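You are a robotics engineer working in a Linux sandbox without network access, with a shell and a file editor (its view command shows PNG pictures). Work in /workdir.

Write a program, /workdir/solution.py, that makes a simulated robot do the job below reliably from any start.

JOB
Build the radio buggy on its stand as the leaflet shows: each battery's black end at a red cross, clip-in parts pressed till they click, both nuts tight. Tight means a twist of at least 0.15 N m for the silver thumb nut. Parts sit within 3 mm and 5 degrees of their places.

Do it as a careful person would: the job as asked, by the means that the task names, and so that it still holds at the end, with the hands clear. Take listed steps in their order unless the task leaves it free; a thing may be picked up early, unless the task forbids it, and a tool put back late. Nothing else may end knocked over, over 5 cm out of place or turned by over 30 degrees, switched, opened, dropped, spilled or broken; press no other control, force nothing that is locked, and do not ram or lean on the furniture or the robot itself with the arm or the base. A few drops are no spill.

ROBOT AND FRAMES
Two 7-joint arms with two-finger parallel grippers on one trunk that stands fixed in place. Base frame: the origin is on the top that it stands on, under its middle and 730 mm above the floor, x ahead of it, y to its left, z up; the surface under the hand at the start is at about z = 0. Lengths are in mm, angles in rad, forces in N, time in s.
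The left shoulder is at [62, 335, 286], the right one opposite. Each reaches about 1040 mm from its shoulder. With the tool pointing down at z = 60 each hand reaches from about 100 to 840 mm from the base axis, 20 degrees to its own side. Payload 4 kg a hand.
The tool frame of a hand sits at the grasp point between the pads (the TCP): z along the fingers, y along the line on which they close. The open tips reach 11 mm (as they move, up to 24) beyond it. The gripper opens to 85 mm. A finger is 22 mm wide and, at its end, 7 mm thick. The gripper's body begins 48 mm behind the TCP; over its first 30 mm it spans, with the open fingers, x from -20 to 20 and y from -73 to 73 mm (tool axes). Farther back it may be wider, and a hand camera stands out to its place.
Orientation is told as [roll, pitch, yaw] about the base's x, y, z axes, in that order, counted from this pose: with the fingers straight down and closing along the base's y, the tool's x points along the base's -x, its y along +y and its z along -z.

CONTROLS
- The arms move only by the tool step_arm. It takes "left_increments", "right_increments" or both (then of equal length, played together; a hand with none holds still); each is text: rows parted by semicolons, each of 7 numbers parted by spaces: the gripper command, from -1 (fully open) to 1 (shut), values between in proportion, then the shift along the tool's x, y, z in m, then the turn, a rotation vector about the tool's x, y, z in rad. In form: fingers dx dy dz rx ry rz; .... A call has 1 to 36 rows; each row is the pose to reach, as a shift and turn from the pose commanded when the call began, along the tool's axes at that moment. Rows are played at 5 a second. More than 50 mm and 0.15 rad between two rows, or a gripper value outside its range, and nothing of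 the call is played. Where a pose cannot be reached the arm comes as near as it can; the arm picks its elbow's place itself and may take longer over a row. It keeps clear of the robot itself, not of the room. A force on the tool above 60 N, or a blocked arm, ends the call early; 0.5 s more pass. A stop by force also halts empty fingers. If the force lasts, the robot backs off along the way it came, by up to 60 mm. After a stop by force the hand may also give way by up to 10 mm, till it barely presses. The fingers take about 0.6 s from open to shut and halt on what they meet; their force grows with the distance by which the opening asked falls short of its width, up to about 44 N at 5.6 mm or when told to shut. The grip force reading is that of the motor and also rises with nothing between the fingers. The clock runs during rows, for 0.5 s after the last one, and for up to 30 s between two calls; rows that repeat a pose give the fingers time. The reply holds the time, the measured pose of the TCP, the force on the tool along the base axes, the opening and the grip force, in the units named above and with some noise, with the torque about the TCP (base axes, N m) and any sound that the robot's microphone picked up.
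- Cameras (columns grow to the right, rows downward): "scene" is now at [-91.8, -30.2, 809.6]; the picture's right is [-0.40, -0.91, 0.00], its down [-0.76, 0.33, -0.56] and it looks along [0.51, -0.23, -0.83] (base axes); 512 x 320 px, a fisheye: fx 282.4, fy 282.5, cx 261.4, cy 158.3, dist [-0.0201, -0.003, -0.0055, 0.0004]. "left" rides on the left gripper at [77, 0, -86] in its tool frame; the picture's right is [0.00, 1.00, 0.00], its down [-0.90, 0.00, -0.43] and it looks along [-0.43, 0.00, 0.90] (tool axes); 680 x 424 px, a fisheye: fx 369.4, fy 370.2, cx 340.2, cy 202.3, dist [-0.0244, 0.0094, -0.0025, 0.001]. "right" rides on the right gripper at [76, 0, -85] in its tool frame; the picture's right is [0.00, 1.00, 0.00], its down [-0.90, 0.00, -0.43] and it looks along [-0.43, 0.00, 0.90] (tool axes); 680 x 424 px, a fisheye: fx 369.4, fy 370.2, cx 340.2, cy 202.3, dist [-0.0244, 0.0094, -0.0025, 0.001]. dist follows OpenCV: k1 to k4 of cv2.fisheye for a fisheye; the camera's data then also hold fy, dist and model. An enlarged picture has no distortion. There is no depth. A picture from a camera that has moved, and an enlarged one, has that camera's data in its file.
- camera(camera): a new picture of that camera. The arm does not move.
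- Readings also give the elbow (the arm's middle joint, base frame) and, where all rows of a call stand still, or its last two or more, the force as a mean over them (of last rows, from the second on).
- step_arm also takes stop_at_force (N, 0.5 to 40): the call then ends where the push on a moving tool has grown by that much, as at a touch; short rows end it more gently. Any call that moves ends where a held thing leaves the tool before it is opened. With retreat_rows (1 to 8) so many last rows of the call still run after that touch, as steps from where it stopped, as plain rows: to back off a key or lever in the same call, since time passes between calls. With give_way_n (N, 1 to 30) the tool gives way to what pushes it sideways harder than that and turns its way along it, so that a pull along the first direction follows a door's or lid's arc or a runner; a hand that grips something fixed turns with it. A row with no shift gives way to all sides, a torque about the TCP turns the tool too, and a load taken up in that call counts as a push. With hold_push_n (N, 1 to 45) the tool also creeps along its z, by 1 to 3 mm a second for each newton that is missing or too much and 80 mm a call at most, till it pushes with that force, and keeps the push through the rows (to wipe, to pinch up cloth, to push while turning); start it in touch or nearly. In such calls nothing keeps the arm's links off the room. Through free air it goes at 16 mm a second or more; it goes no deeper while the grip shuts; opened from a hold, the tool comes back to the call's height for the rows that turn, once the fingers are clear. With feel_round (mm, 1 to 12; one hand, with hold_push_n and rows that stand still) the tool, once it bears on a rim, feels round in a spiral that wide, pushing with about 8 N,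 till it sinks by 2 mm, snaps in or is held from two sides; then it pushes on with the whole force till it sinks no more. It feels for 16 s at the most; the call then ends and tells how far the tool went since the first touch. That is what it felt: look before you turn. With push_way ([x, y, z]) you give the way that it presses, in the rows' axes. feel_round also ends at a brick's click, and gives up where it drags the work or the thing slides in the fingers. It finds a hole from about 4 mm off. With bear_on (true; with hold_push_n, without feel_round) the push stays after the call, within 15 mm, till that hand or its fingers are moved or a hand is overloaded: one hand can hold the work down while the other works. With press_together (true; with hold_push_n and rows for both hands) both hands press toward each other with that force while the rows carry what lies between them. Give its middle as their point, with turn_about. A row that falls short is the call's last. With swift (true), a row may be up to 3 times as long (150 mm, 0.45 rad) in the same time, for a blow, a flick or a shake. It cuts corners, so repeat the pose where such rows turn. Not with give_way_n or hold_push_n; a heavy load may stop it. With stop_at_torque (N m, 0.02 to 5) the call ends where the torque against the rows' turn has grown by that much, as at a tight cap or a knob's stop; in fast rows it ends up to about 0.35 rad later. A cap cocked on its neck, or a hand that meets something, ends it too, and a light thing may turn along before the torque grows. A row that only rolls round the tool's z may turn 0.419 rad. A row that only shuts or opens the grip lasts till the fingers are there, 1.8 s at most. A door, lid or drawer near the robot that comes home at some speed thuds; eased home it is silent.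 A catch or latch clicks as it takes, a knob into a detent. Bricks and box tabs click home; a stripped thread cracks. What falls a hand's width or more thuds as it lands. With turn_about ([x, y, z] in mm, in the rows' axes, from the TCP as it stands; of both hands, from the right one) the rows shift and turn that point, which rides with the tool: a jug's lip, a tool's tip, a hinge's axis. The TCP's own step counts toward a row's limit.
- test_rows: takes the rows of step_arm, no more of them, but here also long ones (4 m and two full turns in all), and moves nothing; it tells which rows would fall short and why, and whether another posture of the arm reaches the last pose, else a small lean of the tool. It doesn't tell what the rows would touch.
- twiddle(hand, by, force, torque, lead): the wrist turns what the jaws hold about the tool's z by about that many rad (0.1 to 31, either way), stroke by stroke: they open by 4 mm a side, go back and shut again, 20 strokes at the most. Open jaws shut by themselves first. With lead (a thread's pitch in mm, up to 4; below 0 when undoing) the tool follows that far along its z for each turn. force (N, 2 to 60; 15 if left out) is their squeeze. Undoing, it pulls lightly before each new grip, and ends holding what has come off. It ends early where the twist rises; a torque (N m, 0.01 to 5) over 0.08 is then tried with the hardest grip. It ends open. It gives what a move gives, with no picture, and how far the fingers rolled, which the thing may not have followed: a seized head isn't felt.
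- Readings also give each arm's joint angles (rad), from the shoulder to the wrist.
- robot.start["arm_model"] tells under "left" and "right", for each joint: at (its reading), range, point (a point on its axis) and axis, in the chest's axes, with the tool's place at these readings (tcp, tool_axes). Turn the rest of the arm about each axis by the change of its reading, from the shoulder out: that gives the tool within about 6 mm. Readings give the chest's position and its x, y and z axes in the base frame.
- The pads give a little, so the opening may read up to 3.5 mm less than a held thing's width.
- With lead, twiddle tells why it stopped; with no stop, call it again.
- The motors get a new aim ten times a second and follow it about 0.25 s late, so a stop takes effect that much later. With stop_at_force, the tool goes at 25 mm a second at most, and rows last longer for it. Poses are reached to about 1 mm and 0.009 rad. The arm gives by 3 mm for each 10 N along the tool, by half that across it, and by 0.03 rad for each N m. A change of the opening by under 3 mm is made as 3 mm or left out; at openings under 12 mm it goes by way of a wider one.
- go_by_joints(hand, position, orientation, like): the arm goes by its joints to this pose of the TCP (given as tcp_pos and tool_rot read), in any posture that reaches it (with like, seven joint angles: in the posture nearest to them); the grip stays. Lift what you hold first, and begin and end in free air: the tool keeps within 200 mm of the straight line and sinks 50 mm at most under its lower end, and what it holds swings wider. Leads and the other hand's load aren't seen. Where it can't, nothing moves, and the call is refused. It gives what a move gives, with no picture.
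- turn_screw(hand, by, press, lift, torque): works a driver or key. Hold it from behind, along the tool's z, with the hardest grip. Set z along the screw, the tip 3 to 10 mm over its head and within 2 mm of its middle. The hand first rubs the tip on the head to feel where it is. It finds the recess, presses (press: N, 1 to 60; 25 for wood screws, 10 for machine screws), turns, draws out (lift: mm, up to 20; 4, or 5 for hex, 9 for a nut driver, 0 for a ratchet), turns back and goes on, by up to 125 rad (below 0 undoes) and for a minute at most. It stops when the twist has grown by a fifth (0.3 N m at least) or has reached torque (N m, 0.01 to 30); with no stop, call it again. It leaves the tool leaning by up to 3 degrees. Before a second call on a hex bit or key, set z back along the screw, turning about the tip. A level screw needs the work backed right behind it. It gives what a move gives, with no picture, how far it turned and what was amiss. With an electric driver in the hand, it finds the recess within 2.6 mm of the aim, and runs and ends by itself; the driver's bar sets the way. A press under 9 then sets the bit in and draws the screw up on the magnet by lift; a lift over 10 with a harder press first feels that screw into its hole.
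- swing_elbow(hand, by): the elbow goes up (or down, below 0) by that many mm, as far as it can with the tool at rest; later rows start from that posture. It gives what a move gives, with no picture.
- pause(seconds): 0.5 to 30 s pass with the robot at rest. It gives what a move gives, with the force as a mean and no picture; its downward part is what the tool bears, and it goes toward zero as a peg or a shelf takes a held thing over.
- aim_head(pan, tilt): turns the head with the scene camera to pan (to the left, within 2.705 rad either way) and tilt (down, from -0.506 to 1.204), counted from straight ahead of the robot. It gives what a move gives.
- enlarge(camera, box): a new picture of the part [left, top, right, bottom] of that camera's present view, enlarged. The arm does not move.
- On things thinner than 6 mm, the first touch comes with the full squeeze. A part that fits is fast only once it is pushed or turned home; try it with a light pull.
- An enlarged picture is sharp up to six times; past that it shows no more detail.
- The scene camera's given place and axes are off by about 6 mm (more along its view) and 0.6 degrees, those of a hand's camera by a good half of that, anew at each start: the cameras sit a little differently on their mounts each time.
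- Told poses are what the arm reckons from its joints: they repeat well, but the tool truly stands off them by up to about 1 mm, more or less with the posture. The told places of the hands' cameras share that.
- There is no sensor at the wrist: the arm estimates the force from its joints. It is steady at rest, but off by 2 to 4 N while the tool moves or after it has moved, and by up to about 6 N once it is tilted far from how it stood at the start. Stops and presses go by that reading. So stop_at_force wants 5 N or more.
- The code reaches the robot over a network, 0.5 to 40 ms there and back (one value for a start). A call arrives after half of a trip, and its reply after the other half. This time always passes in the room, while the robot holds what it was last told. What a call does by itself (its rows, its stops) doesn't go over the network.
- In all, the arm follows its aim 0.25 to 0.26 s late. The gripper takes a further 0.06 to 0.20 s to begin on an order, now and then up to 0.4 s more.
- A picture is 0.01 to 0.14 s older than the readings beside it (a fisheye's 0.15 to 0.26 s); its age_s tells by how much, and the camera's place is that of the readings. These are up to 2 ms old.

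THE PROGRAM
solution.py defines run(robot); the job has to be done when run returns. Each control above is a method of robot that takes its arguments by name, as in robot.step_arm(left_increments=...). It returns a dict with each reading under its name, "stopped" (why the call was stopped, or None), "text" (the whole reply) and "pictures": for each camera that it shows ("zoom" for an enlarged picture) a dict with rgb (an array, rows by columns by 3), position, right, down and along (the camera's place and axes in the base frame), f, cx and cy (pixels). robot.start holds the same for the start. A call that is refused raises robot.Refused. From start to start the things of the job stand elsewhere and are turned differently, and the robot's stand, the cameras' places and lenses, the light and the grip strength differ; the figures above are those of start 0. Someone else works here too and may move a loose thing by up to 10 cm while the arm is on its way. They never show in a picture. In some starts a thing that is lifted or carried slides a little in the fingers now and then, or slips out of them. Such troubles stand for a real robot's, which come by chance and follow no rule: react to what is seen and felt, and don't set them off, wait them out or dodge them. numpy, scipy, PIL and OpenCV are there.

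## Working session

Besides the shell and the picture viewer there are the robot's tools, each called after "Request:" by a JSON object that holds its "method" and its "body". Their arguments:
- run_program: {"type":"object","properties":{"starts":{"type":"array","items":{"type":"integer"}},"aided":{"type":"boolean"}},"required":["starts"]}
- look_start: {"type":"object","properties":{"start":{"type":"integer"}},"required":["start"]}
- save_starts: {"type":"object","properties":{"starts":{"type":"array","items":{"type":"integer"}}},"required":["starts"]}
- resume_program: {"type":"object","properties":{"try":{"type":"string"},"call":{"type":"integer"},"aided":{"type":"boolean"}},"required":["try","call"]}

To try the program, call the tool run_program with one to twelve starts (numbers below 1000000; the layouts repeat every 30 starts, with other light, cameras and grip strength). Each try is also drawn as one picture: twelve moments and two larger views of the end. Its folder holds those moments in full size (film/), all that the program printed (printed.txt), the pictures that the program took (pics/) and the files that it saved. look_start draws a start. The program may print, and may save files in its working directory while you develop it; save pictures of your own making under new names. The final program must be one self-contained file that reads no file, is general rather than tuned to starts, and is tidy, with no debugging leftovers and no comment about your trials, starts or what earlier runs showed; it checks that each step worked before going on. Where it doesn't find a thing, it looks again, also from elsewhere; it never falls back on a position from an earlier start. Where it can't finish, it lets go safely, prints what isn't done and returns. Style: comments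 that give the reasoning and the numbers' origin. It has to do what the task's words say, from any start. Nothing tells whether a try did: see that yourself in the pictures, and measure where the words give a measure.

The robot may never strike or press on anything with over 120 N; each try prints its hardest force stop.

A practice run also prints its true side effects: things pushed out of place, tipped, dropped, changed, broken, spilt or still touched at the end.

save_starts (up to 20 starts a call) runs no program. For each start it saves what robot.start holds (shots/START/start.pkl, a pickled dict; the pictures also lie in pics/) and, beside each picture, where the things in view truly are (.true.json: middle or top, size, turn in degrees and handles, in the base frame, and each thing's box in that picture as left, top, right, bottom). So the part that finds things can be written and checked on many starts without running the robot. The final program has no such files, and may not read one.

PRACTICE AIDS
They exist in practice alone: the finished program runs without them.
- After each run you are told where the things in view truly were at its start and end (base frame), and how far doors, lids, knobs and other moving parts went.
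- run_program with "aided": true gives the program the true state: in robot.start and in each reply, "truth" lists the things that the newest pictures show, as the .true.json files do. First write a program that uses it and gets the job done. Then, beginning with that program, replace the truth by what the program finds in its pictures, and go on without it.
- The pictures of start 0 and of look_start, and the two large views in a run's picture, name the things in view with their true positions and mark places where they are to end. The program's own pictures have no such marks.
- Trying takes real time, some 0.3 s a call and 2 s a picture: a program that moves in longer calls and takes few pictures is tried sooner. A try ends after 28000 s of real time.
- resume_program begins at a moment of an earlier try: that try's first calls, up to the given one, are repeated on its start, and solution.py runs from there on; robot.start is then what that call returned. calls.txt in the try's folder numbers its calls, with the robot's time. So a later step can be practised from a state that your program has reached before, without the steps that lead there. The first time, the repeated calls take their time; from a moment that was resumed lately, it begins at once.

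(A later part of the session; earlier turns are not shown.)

View /workdir/view/a.png

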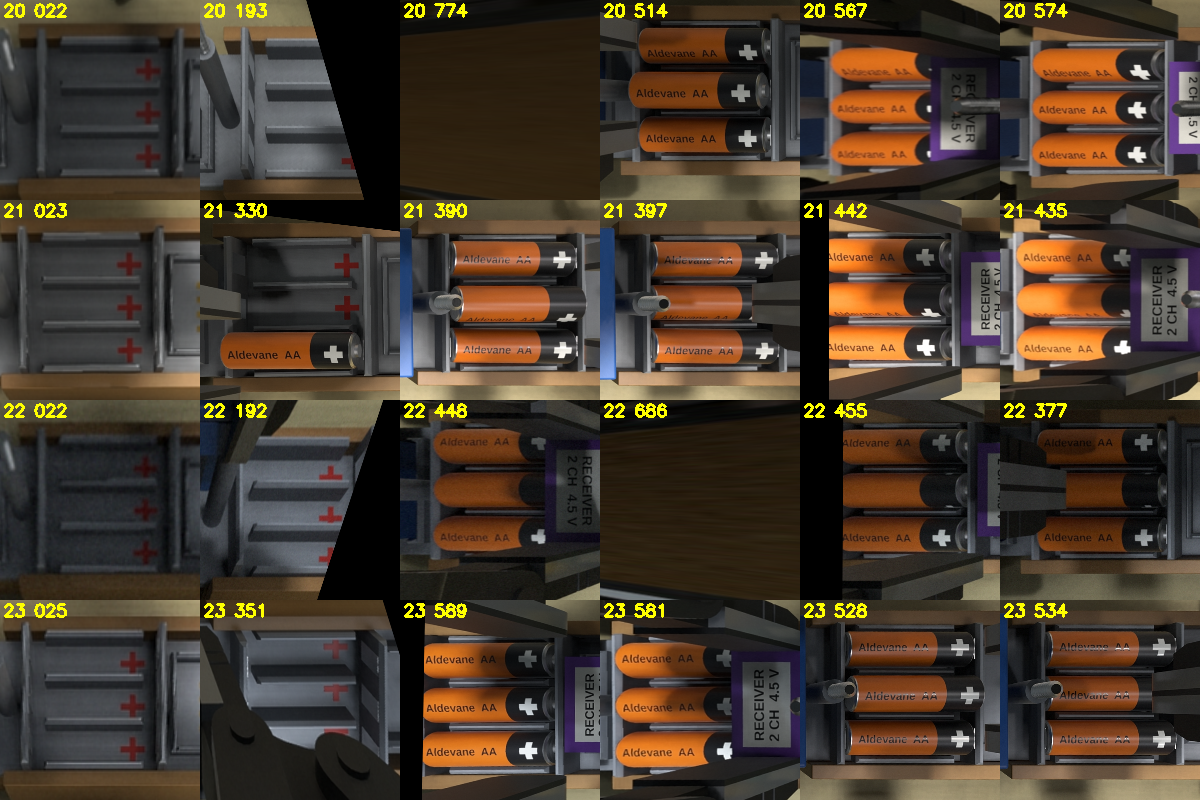

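Request:
{"method": "run_program", "body": {"starts": [24,25,26]}}

```text
start 24: the program ran to its end; ended at 2043 s after 692 calls; force stops 0; side effects: none; picture: runs/052_start24/film.png
truly, at the start (base frame, mm): geared rear axle middle [132.0, 194.0, 24.0], turned -71.0 degrees; plain front axle middle [227.0, 331.0, 24.0], turned -116.0 degrees; buggy body middle [70.0, -210.0, 16.0], turned -171.0 degrees; toy motor middle [463.0, 395.0, 8.0], turned 141.0 degrees; gearbox cover middle [200.0, 462.0, 14.0], turned 30.0 degrees; axle clamp middle [521.0, 271.0, 11.0], turned 47.0 degrees; orange battery middle [238.0, 217.0, 7.0], turned -174.0 degrees; orange battery middle [397.0, 212.0, 18.0], turned -51.0 degrees; orange battery middle [320.0, 180.0, 7.0], turned -50.0 degrees; radio receiver middle [375.0, 22.0, 9.0], turned -168.0 degrees; buggy bumper middle [147.0, -376.0, 7.0], turned -10.0 degrees; silver thumb nut middle [415.0, -33.0, 14.0], turned 9.0 degrees; silver thumb nut middle [341.0, -210.0, 14.0], turned 165.0 degrees; buggy aerial middle [400.0, -295.0, 58.0], turned -90.0 degrees; buggy wing middle [369.0, -450.0, 12.0], turned -52.0 degrees; buggy leaflet middle [564.0, 0.0, 133.0], turned -90.0 degrees
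truly, at the end (base frame, mm): geared rear axle middle [260.0, 82.0, 45.0], turned -90.0 degrees; plain front axle middle [261.0, -82.0, 45.0], turned 90.0 degrees; buggy body middle [260.0, -8.0, 68.0], turned -90.0 degrees; toy motor middle [257.0, 66.0, 45.0], turned -90.0 degrees; gearbox cover middle [259.0, 76.0, 47.0], turned 91.0 degrees; axle clamp middle [261.0, -82.0, 44.0], turned -89.0 degrees; orange battery middle [278.0, 8.0, 39.0], turned -89.0 degrees; orange battery middle [260.0, 8.0, 39.0], turned -90.0 degrees; orange battery middle [242.0, 7.0, 39.0], turned -90.0 degrees; radio receiver middle [260.0, -38.0, 41.0], turned 90.0 degrees; buggy bumper middle [261.0, -115.0, 39.0], turned -89.0 degrees; silver thumb nut middle [260.0, 44.0, 81.0], turned -115.0 degrees; silver thumb nut middle [261.0, -60.0, 81.0], turned 35.0 degrees; buggy aerial middle [273.0, 77.0, 114.0], turned 151.0 degrees; buggy wing middle [259.0, 110.0, 65.0], turned 91.0 degrees
motor: it does not lie as it did
bumper: it cannot be made out between the fingers
bumper: stopped (right hand): the held thing left the tool; the commanded pose is now the measured one
body: it has slipped out
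wing: stopped (left hand): the held thing left the tool; the commanded pose is now the measured one
The buggy is built.

start 25: the program ran to its end; ended at 1770 s after 620 calls; force stops 0; side effects: none; picture: runs/052_start25/film.png
truly, at the start (base frame, mm): geared rear axle middle [164.0, 33.0, 24.0], turned -124.0 degrees; plain front axle middle [244.0, 172.0, 24.0], turned -106.0 degrees; buggy body middle [255.0, -457.0, 16.0], turned 52.0 degrees; toy motor middle [251.0, 266.0, 8.0], turned 44.0 degrees; gearbox cover middle [506.0, 123.0, 14.0], turned 10.0 degrees; axle clamp middle [562.0, 265.0, 11.0], turned 55.0 degrees; orange battery middle [393.0, 188.0, 7.0], turned -107.0 degrees; orange battery middle [485.0, 35.0, 7.0], turned -85.0 degrees; orange battery middle [393.0, -30.0, 7.0], turned -177.0 degrees; radio receiver middle [207.0, -103.0, 9.0], turned 106.0 degrees; buggy bumper middle [395.0, -203.0, 7.0], turned 141.0 degrees; silver thumb nut middle [458.0, -196.0, 14.0], turned 40.0 degrees; silver thumb nut middle [396.0, -337.0, 14.0], turned -41.0 degrees; buggy aerial middle [450.0, -445.0, 58.0], turned -90.0 degrees; buggy wing middle [242.0, -236.0, 12.0], turned 20.0 degrees; buggy leaflet middle [613.0, -152.0, 133.0], turned -89.0 degrees
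truly, at the end (base frame, mm): geared rear axle middle [309.0, -68.0, 45.0], turned -90.0 degrees; plain front axle middle [310.0, -232.0, 45.0], turned 90.0 degrees; buggy body middle [311.0, -159.0, 68.0], turned -90.0 degrees; toy motor middle [308.0, -84.0, 45.0], turned -90.0 degrees; gearbox cover middle [310.0, -74.0, 47.0], turned 90.0 degrees; axle clamp middle [310.0, -232.0, 44.0], turned -90.0 degrees; orange battery middle [310.0, -142.0, 39.0], turned -90.0 degrees; orange battery middle [328.0, -142.0, 39.0], turned -90.0 degrees; orange battery middle [292.0, -142.0, 39.0], turned -90.0 degrees; radio receiver middle [310.0, -188.0, 41.0], turned -90.0 degrees; buggy bumper middle [310.0, -265.0, 39.0], turned -90.0 degrees; silver thumb nut middle [310.0, -106.0, 81.0], turned -95.0 degrees; silver thumb nut middle [310.0, -210.0, 81.0], turned -169.0 degrees; buggy aerial middle [324.0, -74.0, 114.0], turned -45.0 degrees; buggy wing middle [310.0, -39.0, 65.0], turned 90.0 degrees
rear axle: the battery was in the way
front axle: the wing was in the way
front axle: the bumper was in the way
The buggy is built.

start 26: the program ran to its end; ended at 1953 s after 681 calls; force stops 0; side effects: none; picture: runs/052_start26/film.png
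truly, at the start (base frame, mm): geared rear axle middle [280.0, 270.0, 24.0], turned -90.0 degrees; plain front axle middle [272.0, 359.0, 24.0], turned -95.0 degrees; buggy body middle [147.0, -143.0, 16.0], turned 29.0 degrees; toy motor middle [198.0, 118.0, 8.0], turned -153.0 degrees; gearbox cover middle [95.0, 136.0, 14.0], turned -1.0 degrees; axle clamp middle [411.0, 168.0, 11.0], turned -31.0 degrees; orange battery middle [453.0, 432.0, 7.0], turned 45.0 degrees; orange battery middle [443.0, 318.0, 17.0], turned -135.0 degrees; orange battery middle [374.0, 250.0, 7.0], turned 142.0 degrees; radio receiver middle [190.0, 9.0, 9.0], turned 70.0 degrees; buggy bumper middle [264.0, -326.0, 7.0], turned -66.0 degrees; silver thumb nut middle [383.0, -151.0, 14.0], turned -70.0 degrees; silver thumb nut middle [353.0, -266.0, 14.0], turned 168.0 degrees; buggy aerial middle [450.0, -245.0, 58.0], turned -90.0 degrees; buggy wing middle [495.0, -342.0, 16.0], turned 139.0 degrees; buggy chassis middle [310.0, 50.0, 54.0], turned -90.0 degrees
truly, at the end (base frame, mm): geared rear axle middle [311.0, 132.0, 45.0], turned -90.0 degrees; plain front axle middle [309.0, -32.0, 45.0], turned 89.0 degrees; buggy body middle [309.0, 41.0, 68.0], turned -90.0 degrees; toy motor middle [309.0, 116.0, 45.0], turned -90.0 degrees; gearbox cover middle [311.0, 126.0, 47.0], turned 90.0 degrees; axle clamp middle [310.0, -32.0, 44.0], turned -90.0 degrees; orange battery middle [310.0, 58.0, 39.0], turned -91.0 degrees; orange battery middle [328.0, 58.0, 39.0], turned -91.0 degrees; orange battery middle [292.0, 58.0, 39.0], turned -91.0 degrees; radio receiver middle [310.0, 12.0, 41.0], turned -90.0 degrees; buggy bumper middle [310.0, -65.0, 39.0], turned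 -91.0 degrees; silver thumb nut middle [310.0, 94.0, 81.0], turned 163.0 degrees; silver thumb nut middle [310.0, -10.0, 81.0], turned 42.0 degrees; buggy aerial middle [322.0, 126.0, 114.0], turned -119.0 degrees; buggy wing middle [311.0, 160.0, 65.0], turned 90.0 degrees
motor: it is not in its place
rear axle: the axle clamp was in the way
battery: stopped (left hand): the held thing left the tool; the commanded pose is now the measured one
bumper: it has slipped out
The buggy is built.
```

Request:
{"method": "run_program", "body": {"starts": [27,28,29]}}

```text
start 27: the program ran to its end; ended at 1704 s after 610 calls; force stops 0; side effects: none; picture: runs/053_start27/film.png
truly, at the start (base frame, mm): geared rear axle middle [192.0, 130.0, 24.0], turned -96.0 degrees; plain front axle middle [256.0, 233.0, 24.0], turned -100.0 degrees; buggy body middle [189.0, -502.0, 16.0], turned 72.0 degrees; toy motor middle [220.0, 46.0, 8.0], turned 169.0 degrees; gearbox cover middle [62.0, 184.0, 14.0], turned -152.0 degrees; axle clamp middle [396.0, 380.0, 11.0], turned -123.0 degrees; orange battery middle [538.0, 219.0, 7.0], turned -177.0 degrees; orange battery middle [427.0, 99.0, 17.0], turned -13.0 degrees; orange battery middle [339.0, 104.0, 7.0], turned 20.0 degrees; radio receiver middle [580.0, -350.0, 9.0], turned 82.0 degrees; buggy bumper middle [410.0, -106.0, 7.0], turned 73.0 degrees; silver thumb nut middle [387.0, -195.0, 14.0], turned 34.0 degrees; silver thumb nut middle [488.0, -355.0, 14.0], turned -180.0 degrees; buggy aerial middle [450.0, -395.0, 58.0], turned -90.0 degrees; buggy wing middle [474.0, -543.0, 12.0], turned -162.0 degrees; buggy leaflet middle [623.0, -87.0, 133.0], turned -90.0 degrees
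truly, at the end (base frame, mm): geared rear axle middle [308.0, -18.0, 45.0], turned -89.0 degrees; plain front axle middle [311.0, -182.0, 45.0], turned 90.0 degrees; buggy body middle [311.0, -108.0, 68.0], turned -90.0 degrees; toy motor middle [307.0, -34.0, 45.0], turned -89.0 degrees; gearbox cover middle [309.0, -24.0, 47.0], turned -90.0 degrees; axle clamp middle [311.0, -182.0, 44.0], turned 90.0 degrees; orange battery middle [310.0, -92.0, 39.0], turned -89.0 degrees; orange battery middle [328.0, -92.0, 39.0], turned -90.0 degrees; orange battery middle [292.0, -92.0, 39.0], turned -89.0 degrees; radio receiver middle [310.0, -138.0, 41.0], turned -90.0 degrees; buggy bumper middle [311.0, -215.0, 39.0], turned -89.0 degrees; silver thumb nut middle [310.0, -160.0, 81.0], turned -160.0 degrees; silver thumb nut middle [310.0, -56.0, 81.0], turned 50.0 degrees; buggy aerial middle [323.0, -23.0, 114.0], turned -29.0 degrees; buggy wing middle [309.0, 11.0, 65.0], turned 90.0 degrees
front axle: the thumb nut was in the way
thumb nut: the fingers missed it
The buggy is built.

start 28: the program ran to its end; ended at 1641 s after 597 calls; force stops 0; side effects: none; picture: runs/053_start28/film.png
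truly, at the start (base frame, mm): geared rear axle middle [150.0, 136.0, 24.0], turned -123.0 degrees; plain front axle middle [324.0, 387.0, 24.0], turned -108.0 degrees; buggy body middle [217.0, -182.0, 16.0], turned -6.0 degrees; toy motor middle [240.0, 307.0, 8.0], turned -76.0 degrees; gearbox cover middle [402.0, 124.0, 14.0], turned 156.0 degrees; axle clamp middle [342.0, 580.0, 11.0], turned 115.0 degrees; orange battery middle [515.0, 304.0, 7.0], turned 114.0 degrees; orange battery middle [390.0, 280.0, 12.0], turned 164.0 degrees; orange battery middle [468.0, 189.0, 7.0], turned -161.0 degrees; radio receiver middle [205.0, -8.0, 9.0], turned 11.0 degrees; buggy bumper middle [439.0, -61.0, 7.0], turned -128.0 degrees; silver thumb nut middle [445.0, 26.0, 14.0], turned -44.0 degrees; silver thumb nut middle [392.0, -129.0, 14.0], turned -97.0 degrees; buggy aerial middle [450.0, -245.0, 58.0], turned -90.0 degrees; buggy wing middle [356.0, -343.0, 12.0], turned -18.0 degrees; buggy chassis middle [310.0, 50.0, 54.0], turned -90.0 degrees
truly, at the end (base frame, mm): geared rear axle middle [310.0, 132.0, 45.0], turned -90.0 degrees; plain front axle middle [310.0, -31.0, 45.0], turned 90.0 degrees; buggy body middle [309.0, 42.0, 68.0], turned -90.0 degrees; toy motor middle [308.0, 117.0, 45.0], turned -91.0 degrees; gearbox cover middle [310.0, 126.0, 47.0], turned -90.0 degrees; axle clamp middle [310.0, -32.0, 44.0], turned 90.0 degrees; orange battery middle [310.0, 58.0, 39.0], turned -89.0 degrees; orange battery middle [328.0, 58.0, 39.0], turned -90.0 degrees; orange battery middle [292.0, 58.0, 39.0], turned -90.0 degrees; radio receiver middle [310.0, 12.0, 41.0], turned -90.0 degrees; buggy bumper middle [310.0, -64.0, 39.0], turned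 -90.0 degrees; silver thumb nut middle [310.0, 94.0, 81.0], turned 177.0 degrees; silver thumb nut middle [310.0, -10.0, 81.0], turned 129.0 degrees; buggy aerial middle [322.0, 127.0, 114.0], turned -149.0 degrees; buggy wing middle [309.0, 161.0, 65.0], turned 90.0 degrees
rear axle: the gearbox cover was in the way
The buggy is built.

start 29: the program ran to its end; ended at 1681 s after 603 calls; force stops 0; side effects: none; picture: runs/053_start29/film.png
truly, at the start (base frame, mm): geared rear axle middle [222.0, 238.0, 24.0], turned -119.0 degrees; plain front axle middle [336.0, 384.0, 24.0], turned -111.0 degrees; buggy body middle [119.0, -130.0, 16.0], turned 170.0 degrees; toy motor middle [379.0, 480.0, 8.0], turned -66.0 degrees; gearbox cover middle [171.0, 429.0, 14.0], turned -166.0 degrees; axle clamp middle [169.0, 518.0, 11.0], turned -175.0 degrees; orange battery middle [469.0, 231.0, 17.0], turned 55.0 degrees; orange battery middle [325.0, 269.0, 7.0], turned -88.0 degrees; orange battery middle [461.0, 154.0, 7.0], turned -42.0 degrees; radio receiver middle [463.0, 7.0, 9.0], turned 126.0 degrees; buggy bumper middle [206.0, 18.0, 7.0], turned 107.0 degrees; silver thumb nut middle [354.0, -205.0, 14.0], turned -118.0 degrees; silver thumb nut middle [369.0, -302.0, 14.0], turned -105.0 degrees; buggy aerial middle [450.0, -245.0, 58.0], turned -90.0 degrees; buggy wing middle [510.0, -279.0, 12.0], turned -115.0 degrees; buggy chassis middle [310.0, 50.0, 54.0], turned -90.0 degrees
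truly, at the end (base frame, mm): geared rear axle middle [309.0, 132.0, 45.0], turned -90.0 degrees; plain front axle middle [311.0, -32.0, 45.0], turned -90.0 degrees; buggy body middle [310.0, 40.0, 68.0], turned -90.0 degrees; toy motor middle [308.0, 116.0, 45.0], turned -90.0 degrees; gearbox cover middle [310.0, 126.0, 47.0], turned -89.0 degrees; axle clamp middle [310.0, -32.0, 44.0], turned -89.0 degrees; orange battery middle [310.0, 58.0, 39.0], turned -89.0 degrees; orange battery middle [328.0, 58.0, 39.0], turned -90.0 degrees; orange battery middle [292.0, 58.0, 39.0], turned -90.0 degrees; radio receiver middle [310.0, 12.0, 41.0], turned -90.0 degrees; buggy bumper middle [310.0, -65.0, 39.0], turned -89.0 degrees; silver thumb nut middle [310.0, 94.0, 81.0], turned 111.0 degrees; silver thumb nut middle [310.0, -10.0, 81.0], turned 118.0 degrees; buggy aerial middle [323.0, 125.0, 114.0], turned -60.0 degrees; buggy wing middle [310.0, 161.0, 65.0], turned 90.0 degrees
The buggy is built.
```

```bash
cd /workdir && python3 tools/bays.py 052_start24:260:0 052_start25:310:-150 052_start26:310:50 053_start27:310:-100 053_start28:310:50 053_start29:310:50; python3 - <<'E'
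import glob,cv2,numpy as np
ims=[]
for r in sorted(glob.glob('/workdir/runs/05[123]_start*')):
    f=sorted(glob.glob(r+'/film/*.png'))[-1]; im=cv2.imread(f); h,w=im.shape[:2]
    c=cv2.resize(im[int(h*.2):int(h*.8),int(w*.25):int(w*.8)],(384,262),interpolation=cv2.INTER_CUBIC)
    cv2.putText(c,r[-2:],(4,20),0,0.7,(0,255,255),2); ims.append(c)
ims+=[np.zeros_like(ims[0])]*2
cv2.imwrite('/workdir/view/b.png',np.vstack([np.hstack(ims[i:i+4]) for i in (0,4,8)]))
E
cp solution.py /workdir/solution_053.bak; cp -r src /tmp/src_053; grep -n -i "#.*\b\(start [0-9]\|starts\|trial\|earlier run\|practice\|debug\|todo\|try showed\|tuned\)" solution.py; grep -n "open(\|pickle\|imwrite\|imread\|truth" solution.py
```

```text
(no output)
```

View /workdir/view/a.png

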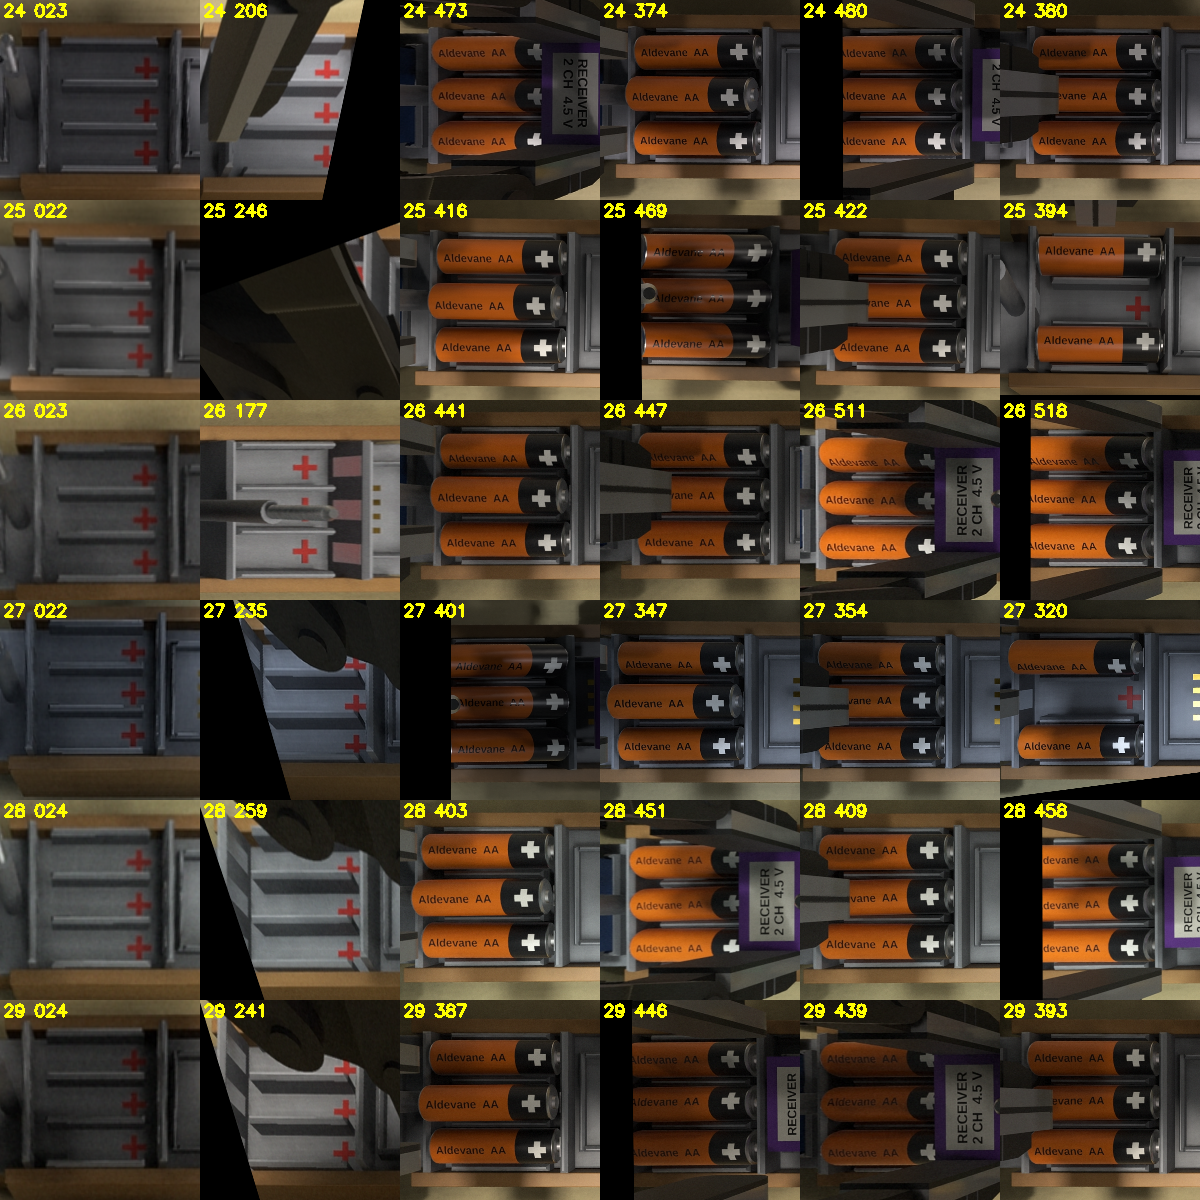

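View /workdir/view/b.png

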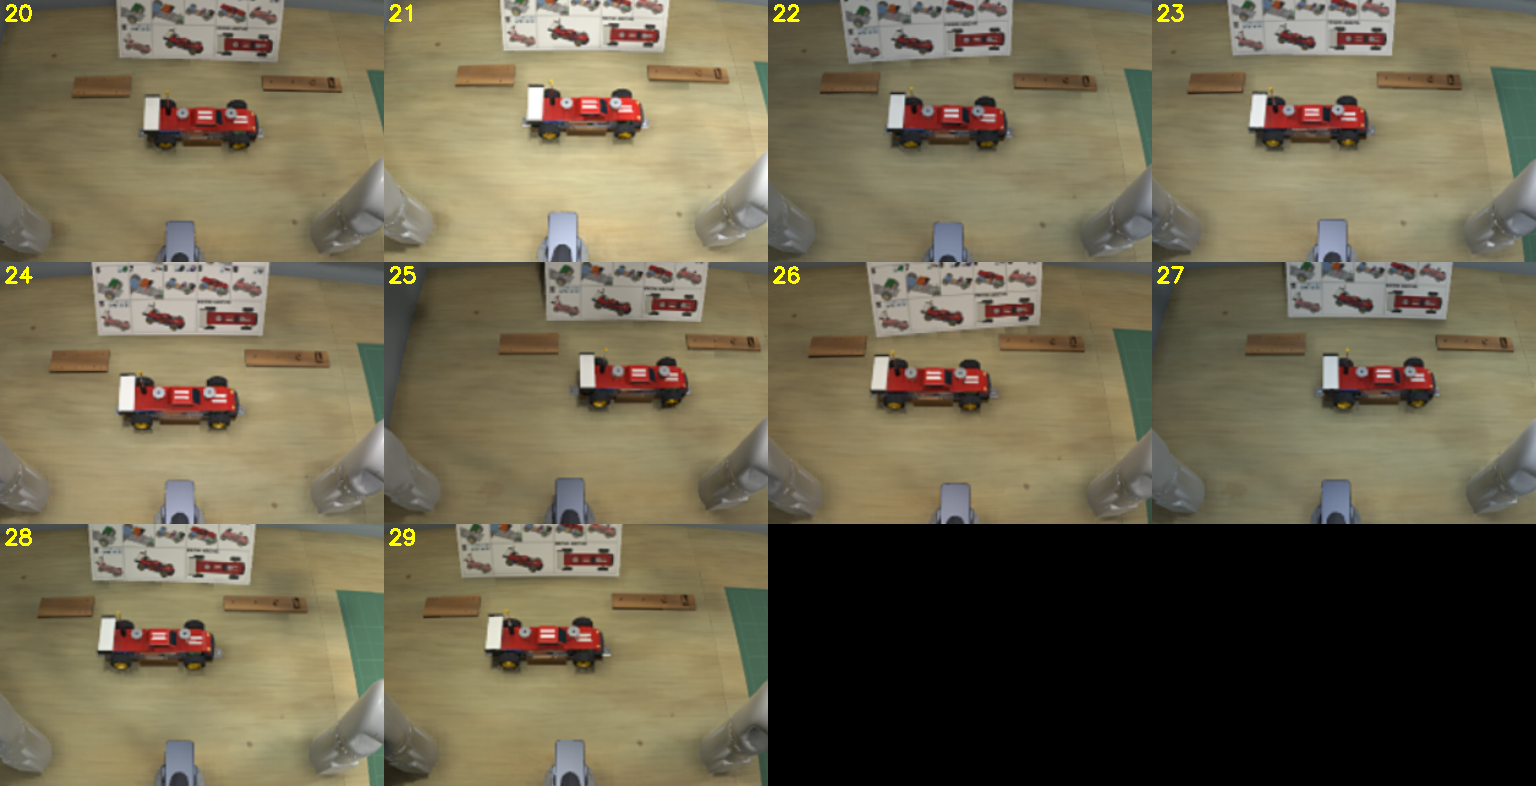

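Request:
{"method": "run_program", "body": {"starts": [300,302,303,304]}}

```text
start 300: the program ran to its end; ended at 1632 s after 569 calls; force stops 0; side effects: none; picture: runs/054_start300/film.png
truly, at the start (base frame, mm): geared rear axle middle [190.0, 74.0, 24.0], turned -95.0 degrees; plain front axle middle [224.0, 175.0, 24.0], turned -74.0 degrees; buggy body middle [208.0, -493.0, 16.0], turned 37.0 degrees; toy motor middle [392.0, 183.0, 8.0], turned -114.0 degrees; gearbox cover middle [401.0, 287.0, 14.0], turned 111.0 degrees; axle clamp middle [540.0, 205.0, 11.0], turned -139.0 degrees; orange battery middle [449.0, 225.0, 7.0], turned -21.0 degrees; orange battery middle [454.0, 120.0, 17.0], turned -178.0 degrees; orange battery middle [368.0, 13.0, 7.0], turned -48.0 degrees; radio receiver middle [221.0, -185.0, 9.0], turned 48.0 degrees; buggy bumper middle [382.0, -263.0, 7.0], turned 176.0 degrees; silver thumb nut middle [364.0, -358.0, 14.0], turned 43.0 degrees; silver thumb nut middle [545.0, -434.0, 14.0], turned -92.0 degrees; buggy aerial middle [450.0, -445.0, 58.0], turned -90.0 degrees; buggy wing middle [509.0, -514.0, 12.0], turned 87.0 degrees; buggy leaflet middle [604.0, -147.0, 133.0], turned -88.0 degrees
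truly, at the end (base frame, mm): geared rear axle middle [310.0, -68.0, 45.0], turned -90.0 degrees; plain front axle middle [310.0, -232.0, 45.0], turned -90.0 degrees; buggy body middle [311.0, -158.0, 68.0], turned -90.0 degrees; toy motor middle [308.0, -83.0, 45.0], turned -90.0 degrees; gearbox cover middle [310.0, -73.0, 47.0], turned -90.0 degrees; axle clamp middle [310.0, -231.0, 44.0], turned 90.0 degrees; orange battery middle [310.0, -141.0, 39.0], turned -90.0 degrees; orange battery middle [328.0, -141.0, 39.0], turned -91.0 degrees; orange battery middle [292.0, -141.0, 39.0], turned -90.0 degrees; radio receiver middle [310.0, -187.0, 41.0], turned 90.0 degrees; buggy bumper middle [310.0, -264.0, 39.0], turned -90.0 degrees; silver thumb nut middle [310.0, -105.0, 81.0], turned -103.0 degrees; silver thumb nut middle [310.0, -209.0, 81.0], turned 15.0 degrees; buggy aerial middle [324.0, -73.0, 114.0], turned 159.0 degrees; buggy wing middle [310.0, -39.0, 65.0], turned 90.0 degrees
front axle: the bumper was in the way
front axle: the receiver was in the way
The buggy is built.

start 302: the program ran to its end; ended at 1658 s after 576 calls; force stops 0; side effects: none; picture: runs/054_start302/film.png
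truly, at the start (base frame, mm): geared rear axle middle [235.0, 72.0, 24.0], turned -92.0 degrees; plain front axle middle [279.0, 155.0, 24.0], turned -89.0 degrees; buggy body middle [179.0, -165.0, 16.0], turned -89.0 degrees; toy motor middle [97.0, -107.0, 8.0], turned 20.0 degrees; gearbox cover middle [178.0, 253.0, 14.0], turned 155.0 degrees; axle clamp middle [525.0, 252.0, 11.0], turned -174.0 degrees; orange battery middle [327.0, 257.0, 7.0], turned -62.0 degrees; orange battery middle [338.0, 57.0, 7.0], turned -23.0 degrees; orange battery middle [417.0, 49.0, 18.0], turned -156.0 degrees; radio receiver middle [421.0, -74.0, 9.0], turned -161.0 degrees; buggy bumper middle [251.0, -339.0, 7.0], turned -81.0 degrees; silver thumb nut middle [384.0, -312.0, 14.0], turned -138.0 degrees; silver thumb nut middle [327.0, -349.0, 14.0], turned 160.0 degrees; buggy aerial middle [450.0, -445.0, 58.0], turned -90.0 degrees; buggy wing middle [431.0, -571.0, 12.0], turned 105.0 degrees; buggy leaflet middle [588.0, -45.0, 133.0], turned -91.0 degrees
truly, at the end (base frame, mm): geared rear axle middle [309.0, -67.0, 45.0], turned -90.0 degrees; plain front axle middle [311.0, -231.0, 45.0], turned -90.0 degrees; buggy body middle [310.0, -159.0, 68.0], turned -89.0 degrees; toy motor middle [308.0, -83.0, 45.0], turned -90.0 degrees; gearbox cover middle [309.0, -73.0, 47.0], turned 91.0 degrees; axle clamp middle [310.0, -231.0, 44.0], turned -90.0 degrees; orange battery middle [310.0, -142.0, 39.0], turned -89.0 degrees; orange battery middle [292.0, -142.0, 39.0], turned -90.0 degrees; orange battery middle [328.0, -141.0, 39.0], turned -90.0 degrees; radio receiver middle [310.0, -187.0, 41.0], turned 90.0 degrees; buggy bumper middle [310.0, -264.0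, 39.0], turned -90.0 degrees; silver thumb nut middle [310.0, -105.0, 81.0], turned 82.0 degrees; silver thumb nut middle [310.0, -209.0, 81.0], turned 30.0 degrees; buggy aerial middle [322.0, -74.0, 114.0], turned -30.0 degrees; buggy wing middle [309.0, -39.0, 65.0], turned 90.0 degrees
battery: the fingers missed it
bumper: it has slid so that the fingers have no room
The buggy is built.

start 303: the program ran to its end; ended at 1724 s after 595 calls; force stops 0; side effects: none; picture: runs/054_start303/film.png
truly, at the start (base frame, mm): geared rear axle middle [175.0, 179.0, 24.0], turned -58.0 degrees; plain front axle middle [287.0, 374.0, 24.0], turned -89.0 degrees; buggy body middle [251.0, -243.0, 16.0], turned 26.0 degrees; toy motor middle [287.0, 290.0, 8.0], turned -71.0 degrees; gearbox cover middle [130.0, 425.0, 14.0], turned 117.0 degrees; axle clamp middle [345.0, 448.0, 11.0], turned -95.0 degrees; orange battery middle [526.0, 398.0, 7.0], turned 42.0 degrees; orange battery middle [619.0, 310.0, 7.0], turned 34.0 degrees; orange battery middle [415.0, 272.0, 17.0], turned 175.0 degrees; radio receiver middle [513.0, -261.0, 9.0], turned 8.0 degrees; buggy bumper middle [136.0, -26.0, 7.0], turned -149.0 degrees; silver thumb nut middle [385.0, -81.0, 14.0], turned 60.0 degrees; silver thumb nut middle [488.0, -121.0, 14.0], turned -131.0 degrees; buggy aerial middle [450.0, -245.0, 58.0], turned -90.0 degrees; buggy wing middle [443.0, -353.0, 16.0], turned -112.0 degrees; buggy chassis middle [310.0, 50.0, 54.0], turned -90.0 degrees
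truly, at the end (base frame, mm): geared rear axle middle [310.0, 132.0, 45.0], turned -89.0 degrees; plain front axle middle [312.0, -31.0, 45.0], turned 90.0 degrees; buggy body middle [311.0, 41.0, 68.0], turned -90.0 degrees; toy motor middle [308.0, 116.0, 45.0], turned -90.0 degrees; gearbox cover middle [309.0, 126.0, 47.0], turned 91.0 degrees; axle clamp middle [311.0, -32.0, 44.0], turned 90.0 degrees; orange battery middle [310.0, 58.0, 39.0], turned -89.0 degrees; orange battery middle [328.0, 58.0, 39.0], turned -89.0 degrees; orange battery middle [292.0, 58.0, 39.0], turned -89.0 degrees; radio receiver middle [310.0, 12.0, 41.0], turned -90.0 degrees; buggy bumper middle [311.0, -65.0, 39.0], turned -90.0 degrees; silver thumb nut middle [310.0, 94.0, 81.0], turned -68.0 degrees; silver thumb nut middle [311.0, -10.0, 81.0], turned -79.0 degrees; buggy aerial middle [324.0, 126.0, 114.0], turned 21.0 degrees; buggy wing middle [309.0, 161.0, 65.0], turned 91.0 degrees
front axle: the thumb nut was in the way
The buggy is built.

start 304: the program ran to its end; ended at 3048 s after 1090 calls; force stops 0; side effects: none; picture: runs/054_start304/film.png
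truly, at the start (base frame, mm): geared rear axle middle [281.0, 66.0, 24.0], turned -84.0 degrees; plain front axle middle [322.0, 186.0, 24.0], turned -109.0 degrees; buggy body middle [199.0, -442.0, 16.0], turned 4.0 degrees; toy motor middle [174.0, -19.0, 8.0], turned 22.0 degrees; gearbox cover middle [135.0, 120.0, 14.0], turned -31.0 degrees; axle clamp middle [403.0, -55.0, 11.0], turned 172.0 degrees; orange battery middle [464.0, 231.0, 7.0], turned 95.0 degrees; orange battery middle [556.0, 154.0, 7.0], turned 154.0 degrees; orange battery middle [423.0, 100.0, 17.0], turned -176.0 degrees; radio receiver middle [195.0, -145.0, 9.0], turned 139.0 degrees; buggy bumper middle [594.0, -553.0, 7.0], turned -87.0 degrees; silver thumb nut middle [417.0, -144.0, 14.0], turned -114.0 degrees; silver thumb nut middle [341.0, -386.0, 14.0], turned -104.0 degrees; buggy aerial middle [450.0, -445.0, 58.0], turned -90.0 degrees; buggy wing middle [580.0, -573.0, 18.0], turned -71.0 degrees; buggy leaflet middle [607.0, -221.0, 133.0], turned -95.0 degrees
truly, at the end (base frame, mm): geared rear axle middle [309.0, -67.0, 45.0], turned -90.0 degrees; plain front axle middle [311.0, -231.0, 45.0], turned -90.0 degrees; buggy body middle [309.0, -160.0, 68.0], turned -89.0 degrees; toy motor middle [307.0, -83.0, 45.0], turned -90.0 degrees; gearbox cover middle [309.0, -74.0, 47.0], turned -89.0 degrees; axle clamp middle [310.0, -232.0, 44.0], turned -91.0 degrees; orange battery middle [310.0, -142.0, 39.0], turned -89.0 degrees; orange battery middle [328.0, -142.0, 39.0], turned -90.0 degrees; orange battery middle [292.0, -142.0, 39.0], turned -90.0 degrees; radio receiver middle [310.0, -188.0, 41.0], turned -90.0 degrees; buggy bumper middle [310.0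, -264.0, 39.0], turned -90.0 degrees; silver thumb nut middle [310.0, -106.0, 81.0], turned 119.0 degrees; silver thumb nut middle [310.0, -210.0, 81.0], turned 125.0 degrees; buggy aerial middle [346.0, -95.0, 42.0], turned -108.0 degrees; buggy wing middle [280.0, 130.0, 12.0], turned 120.0 degrees
rear axle: the axle clamp was in the way
gearbox cover: it does not lie as it did
front axle: stopped (right hand): the held thing left the tool; the commanded pose is now the measured one
bumper: the wing was in the way
aerial: stopped (right hand): the held thing left the tool; the commanded pose is now the measured one
Stopped: the aerial is nowhere to be seen. Not fitted: aerial, wing.
```

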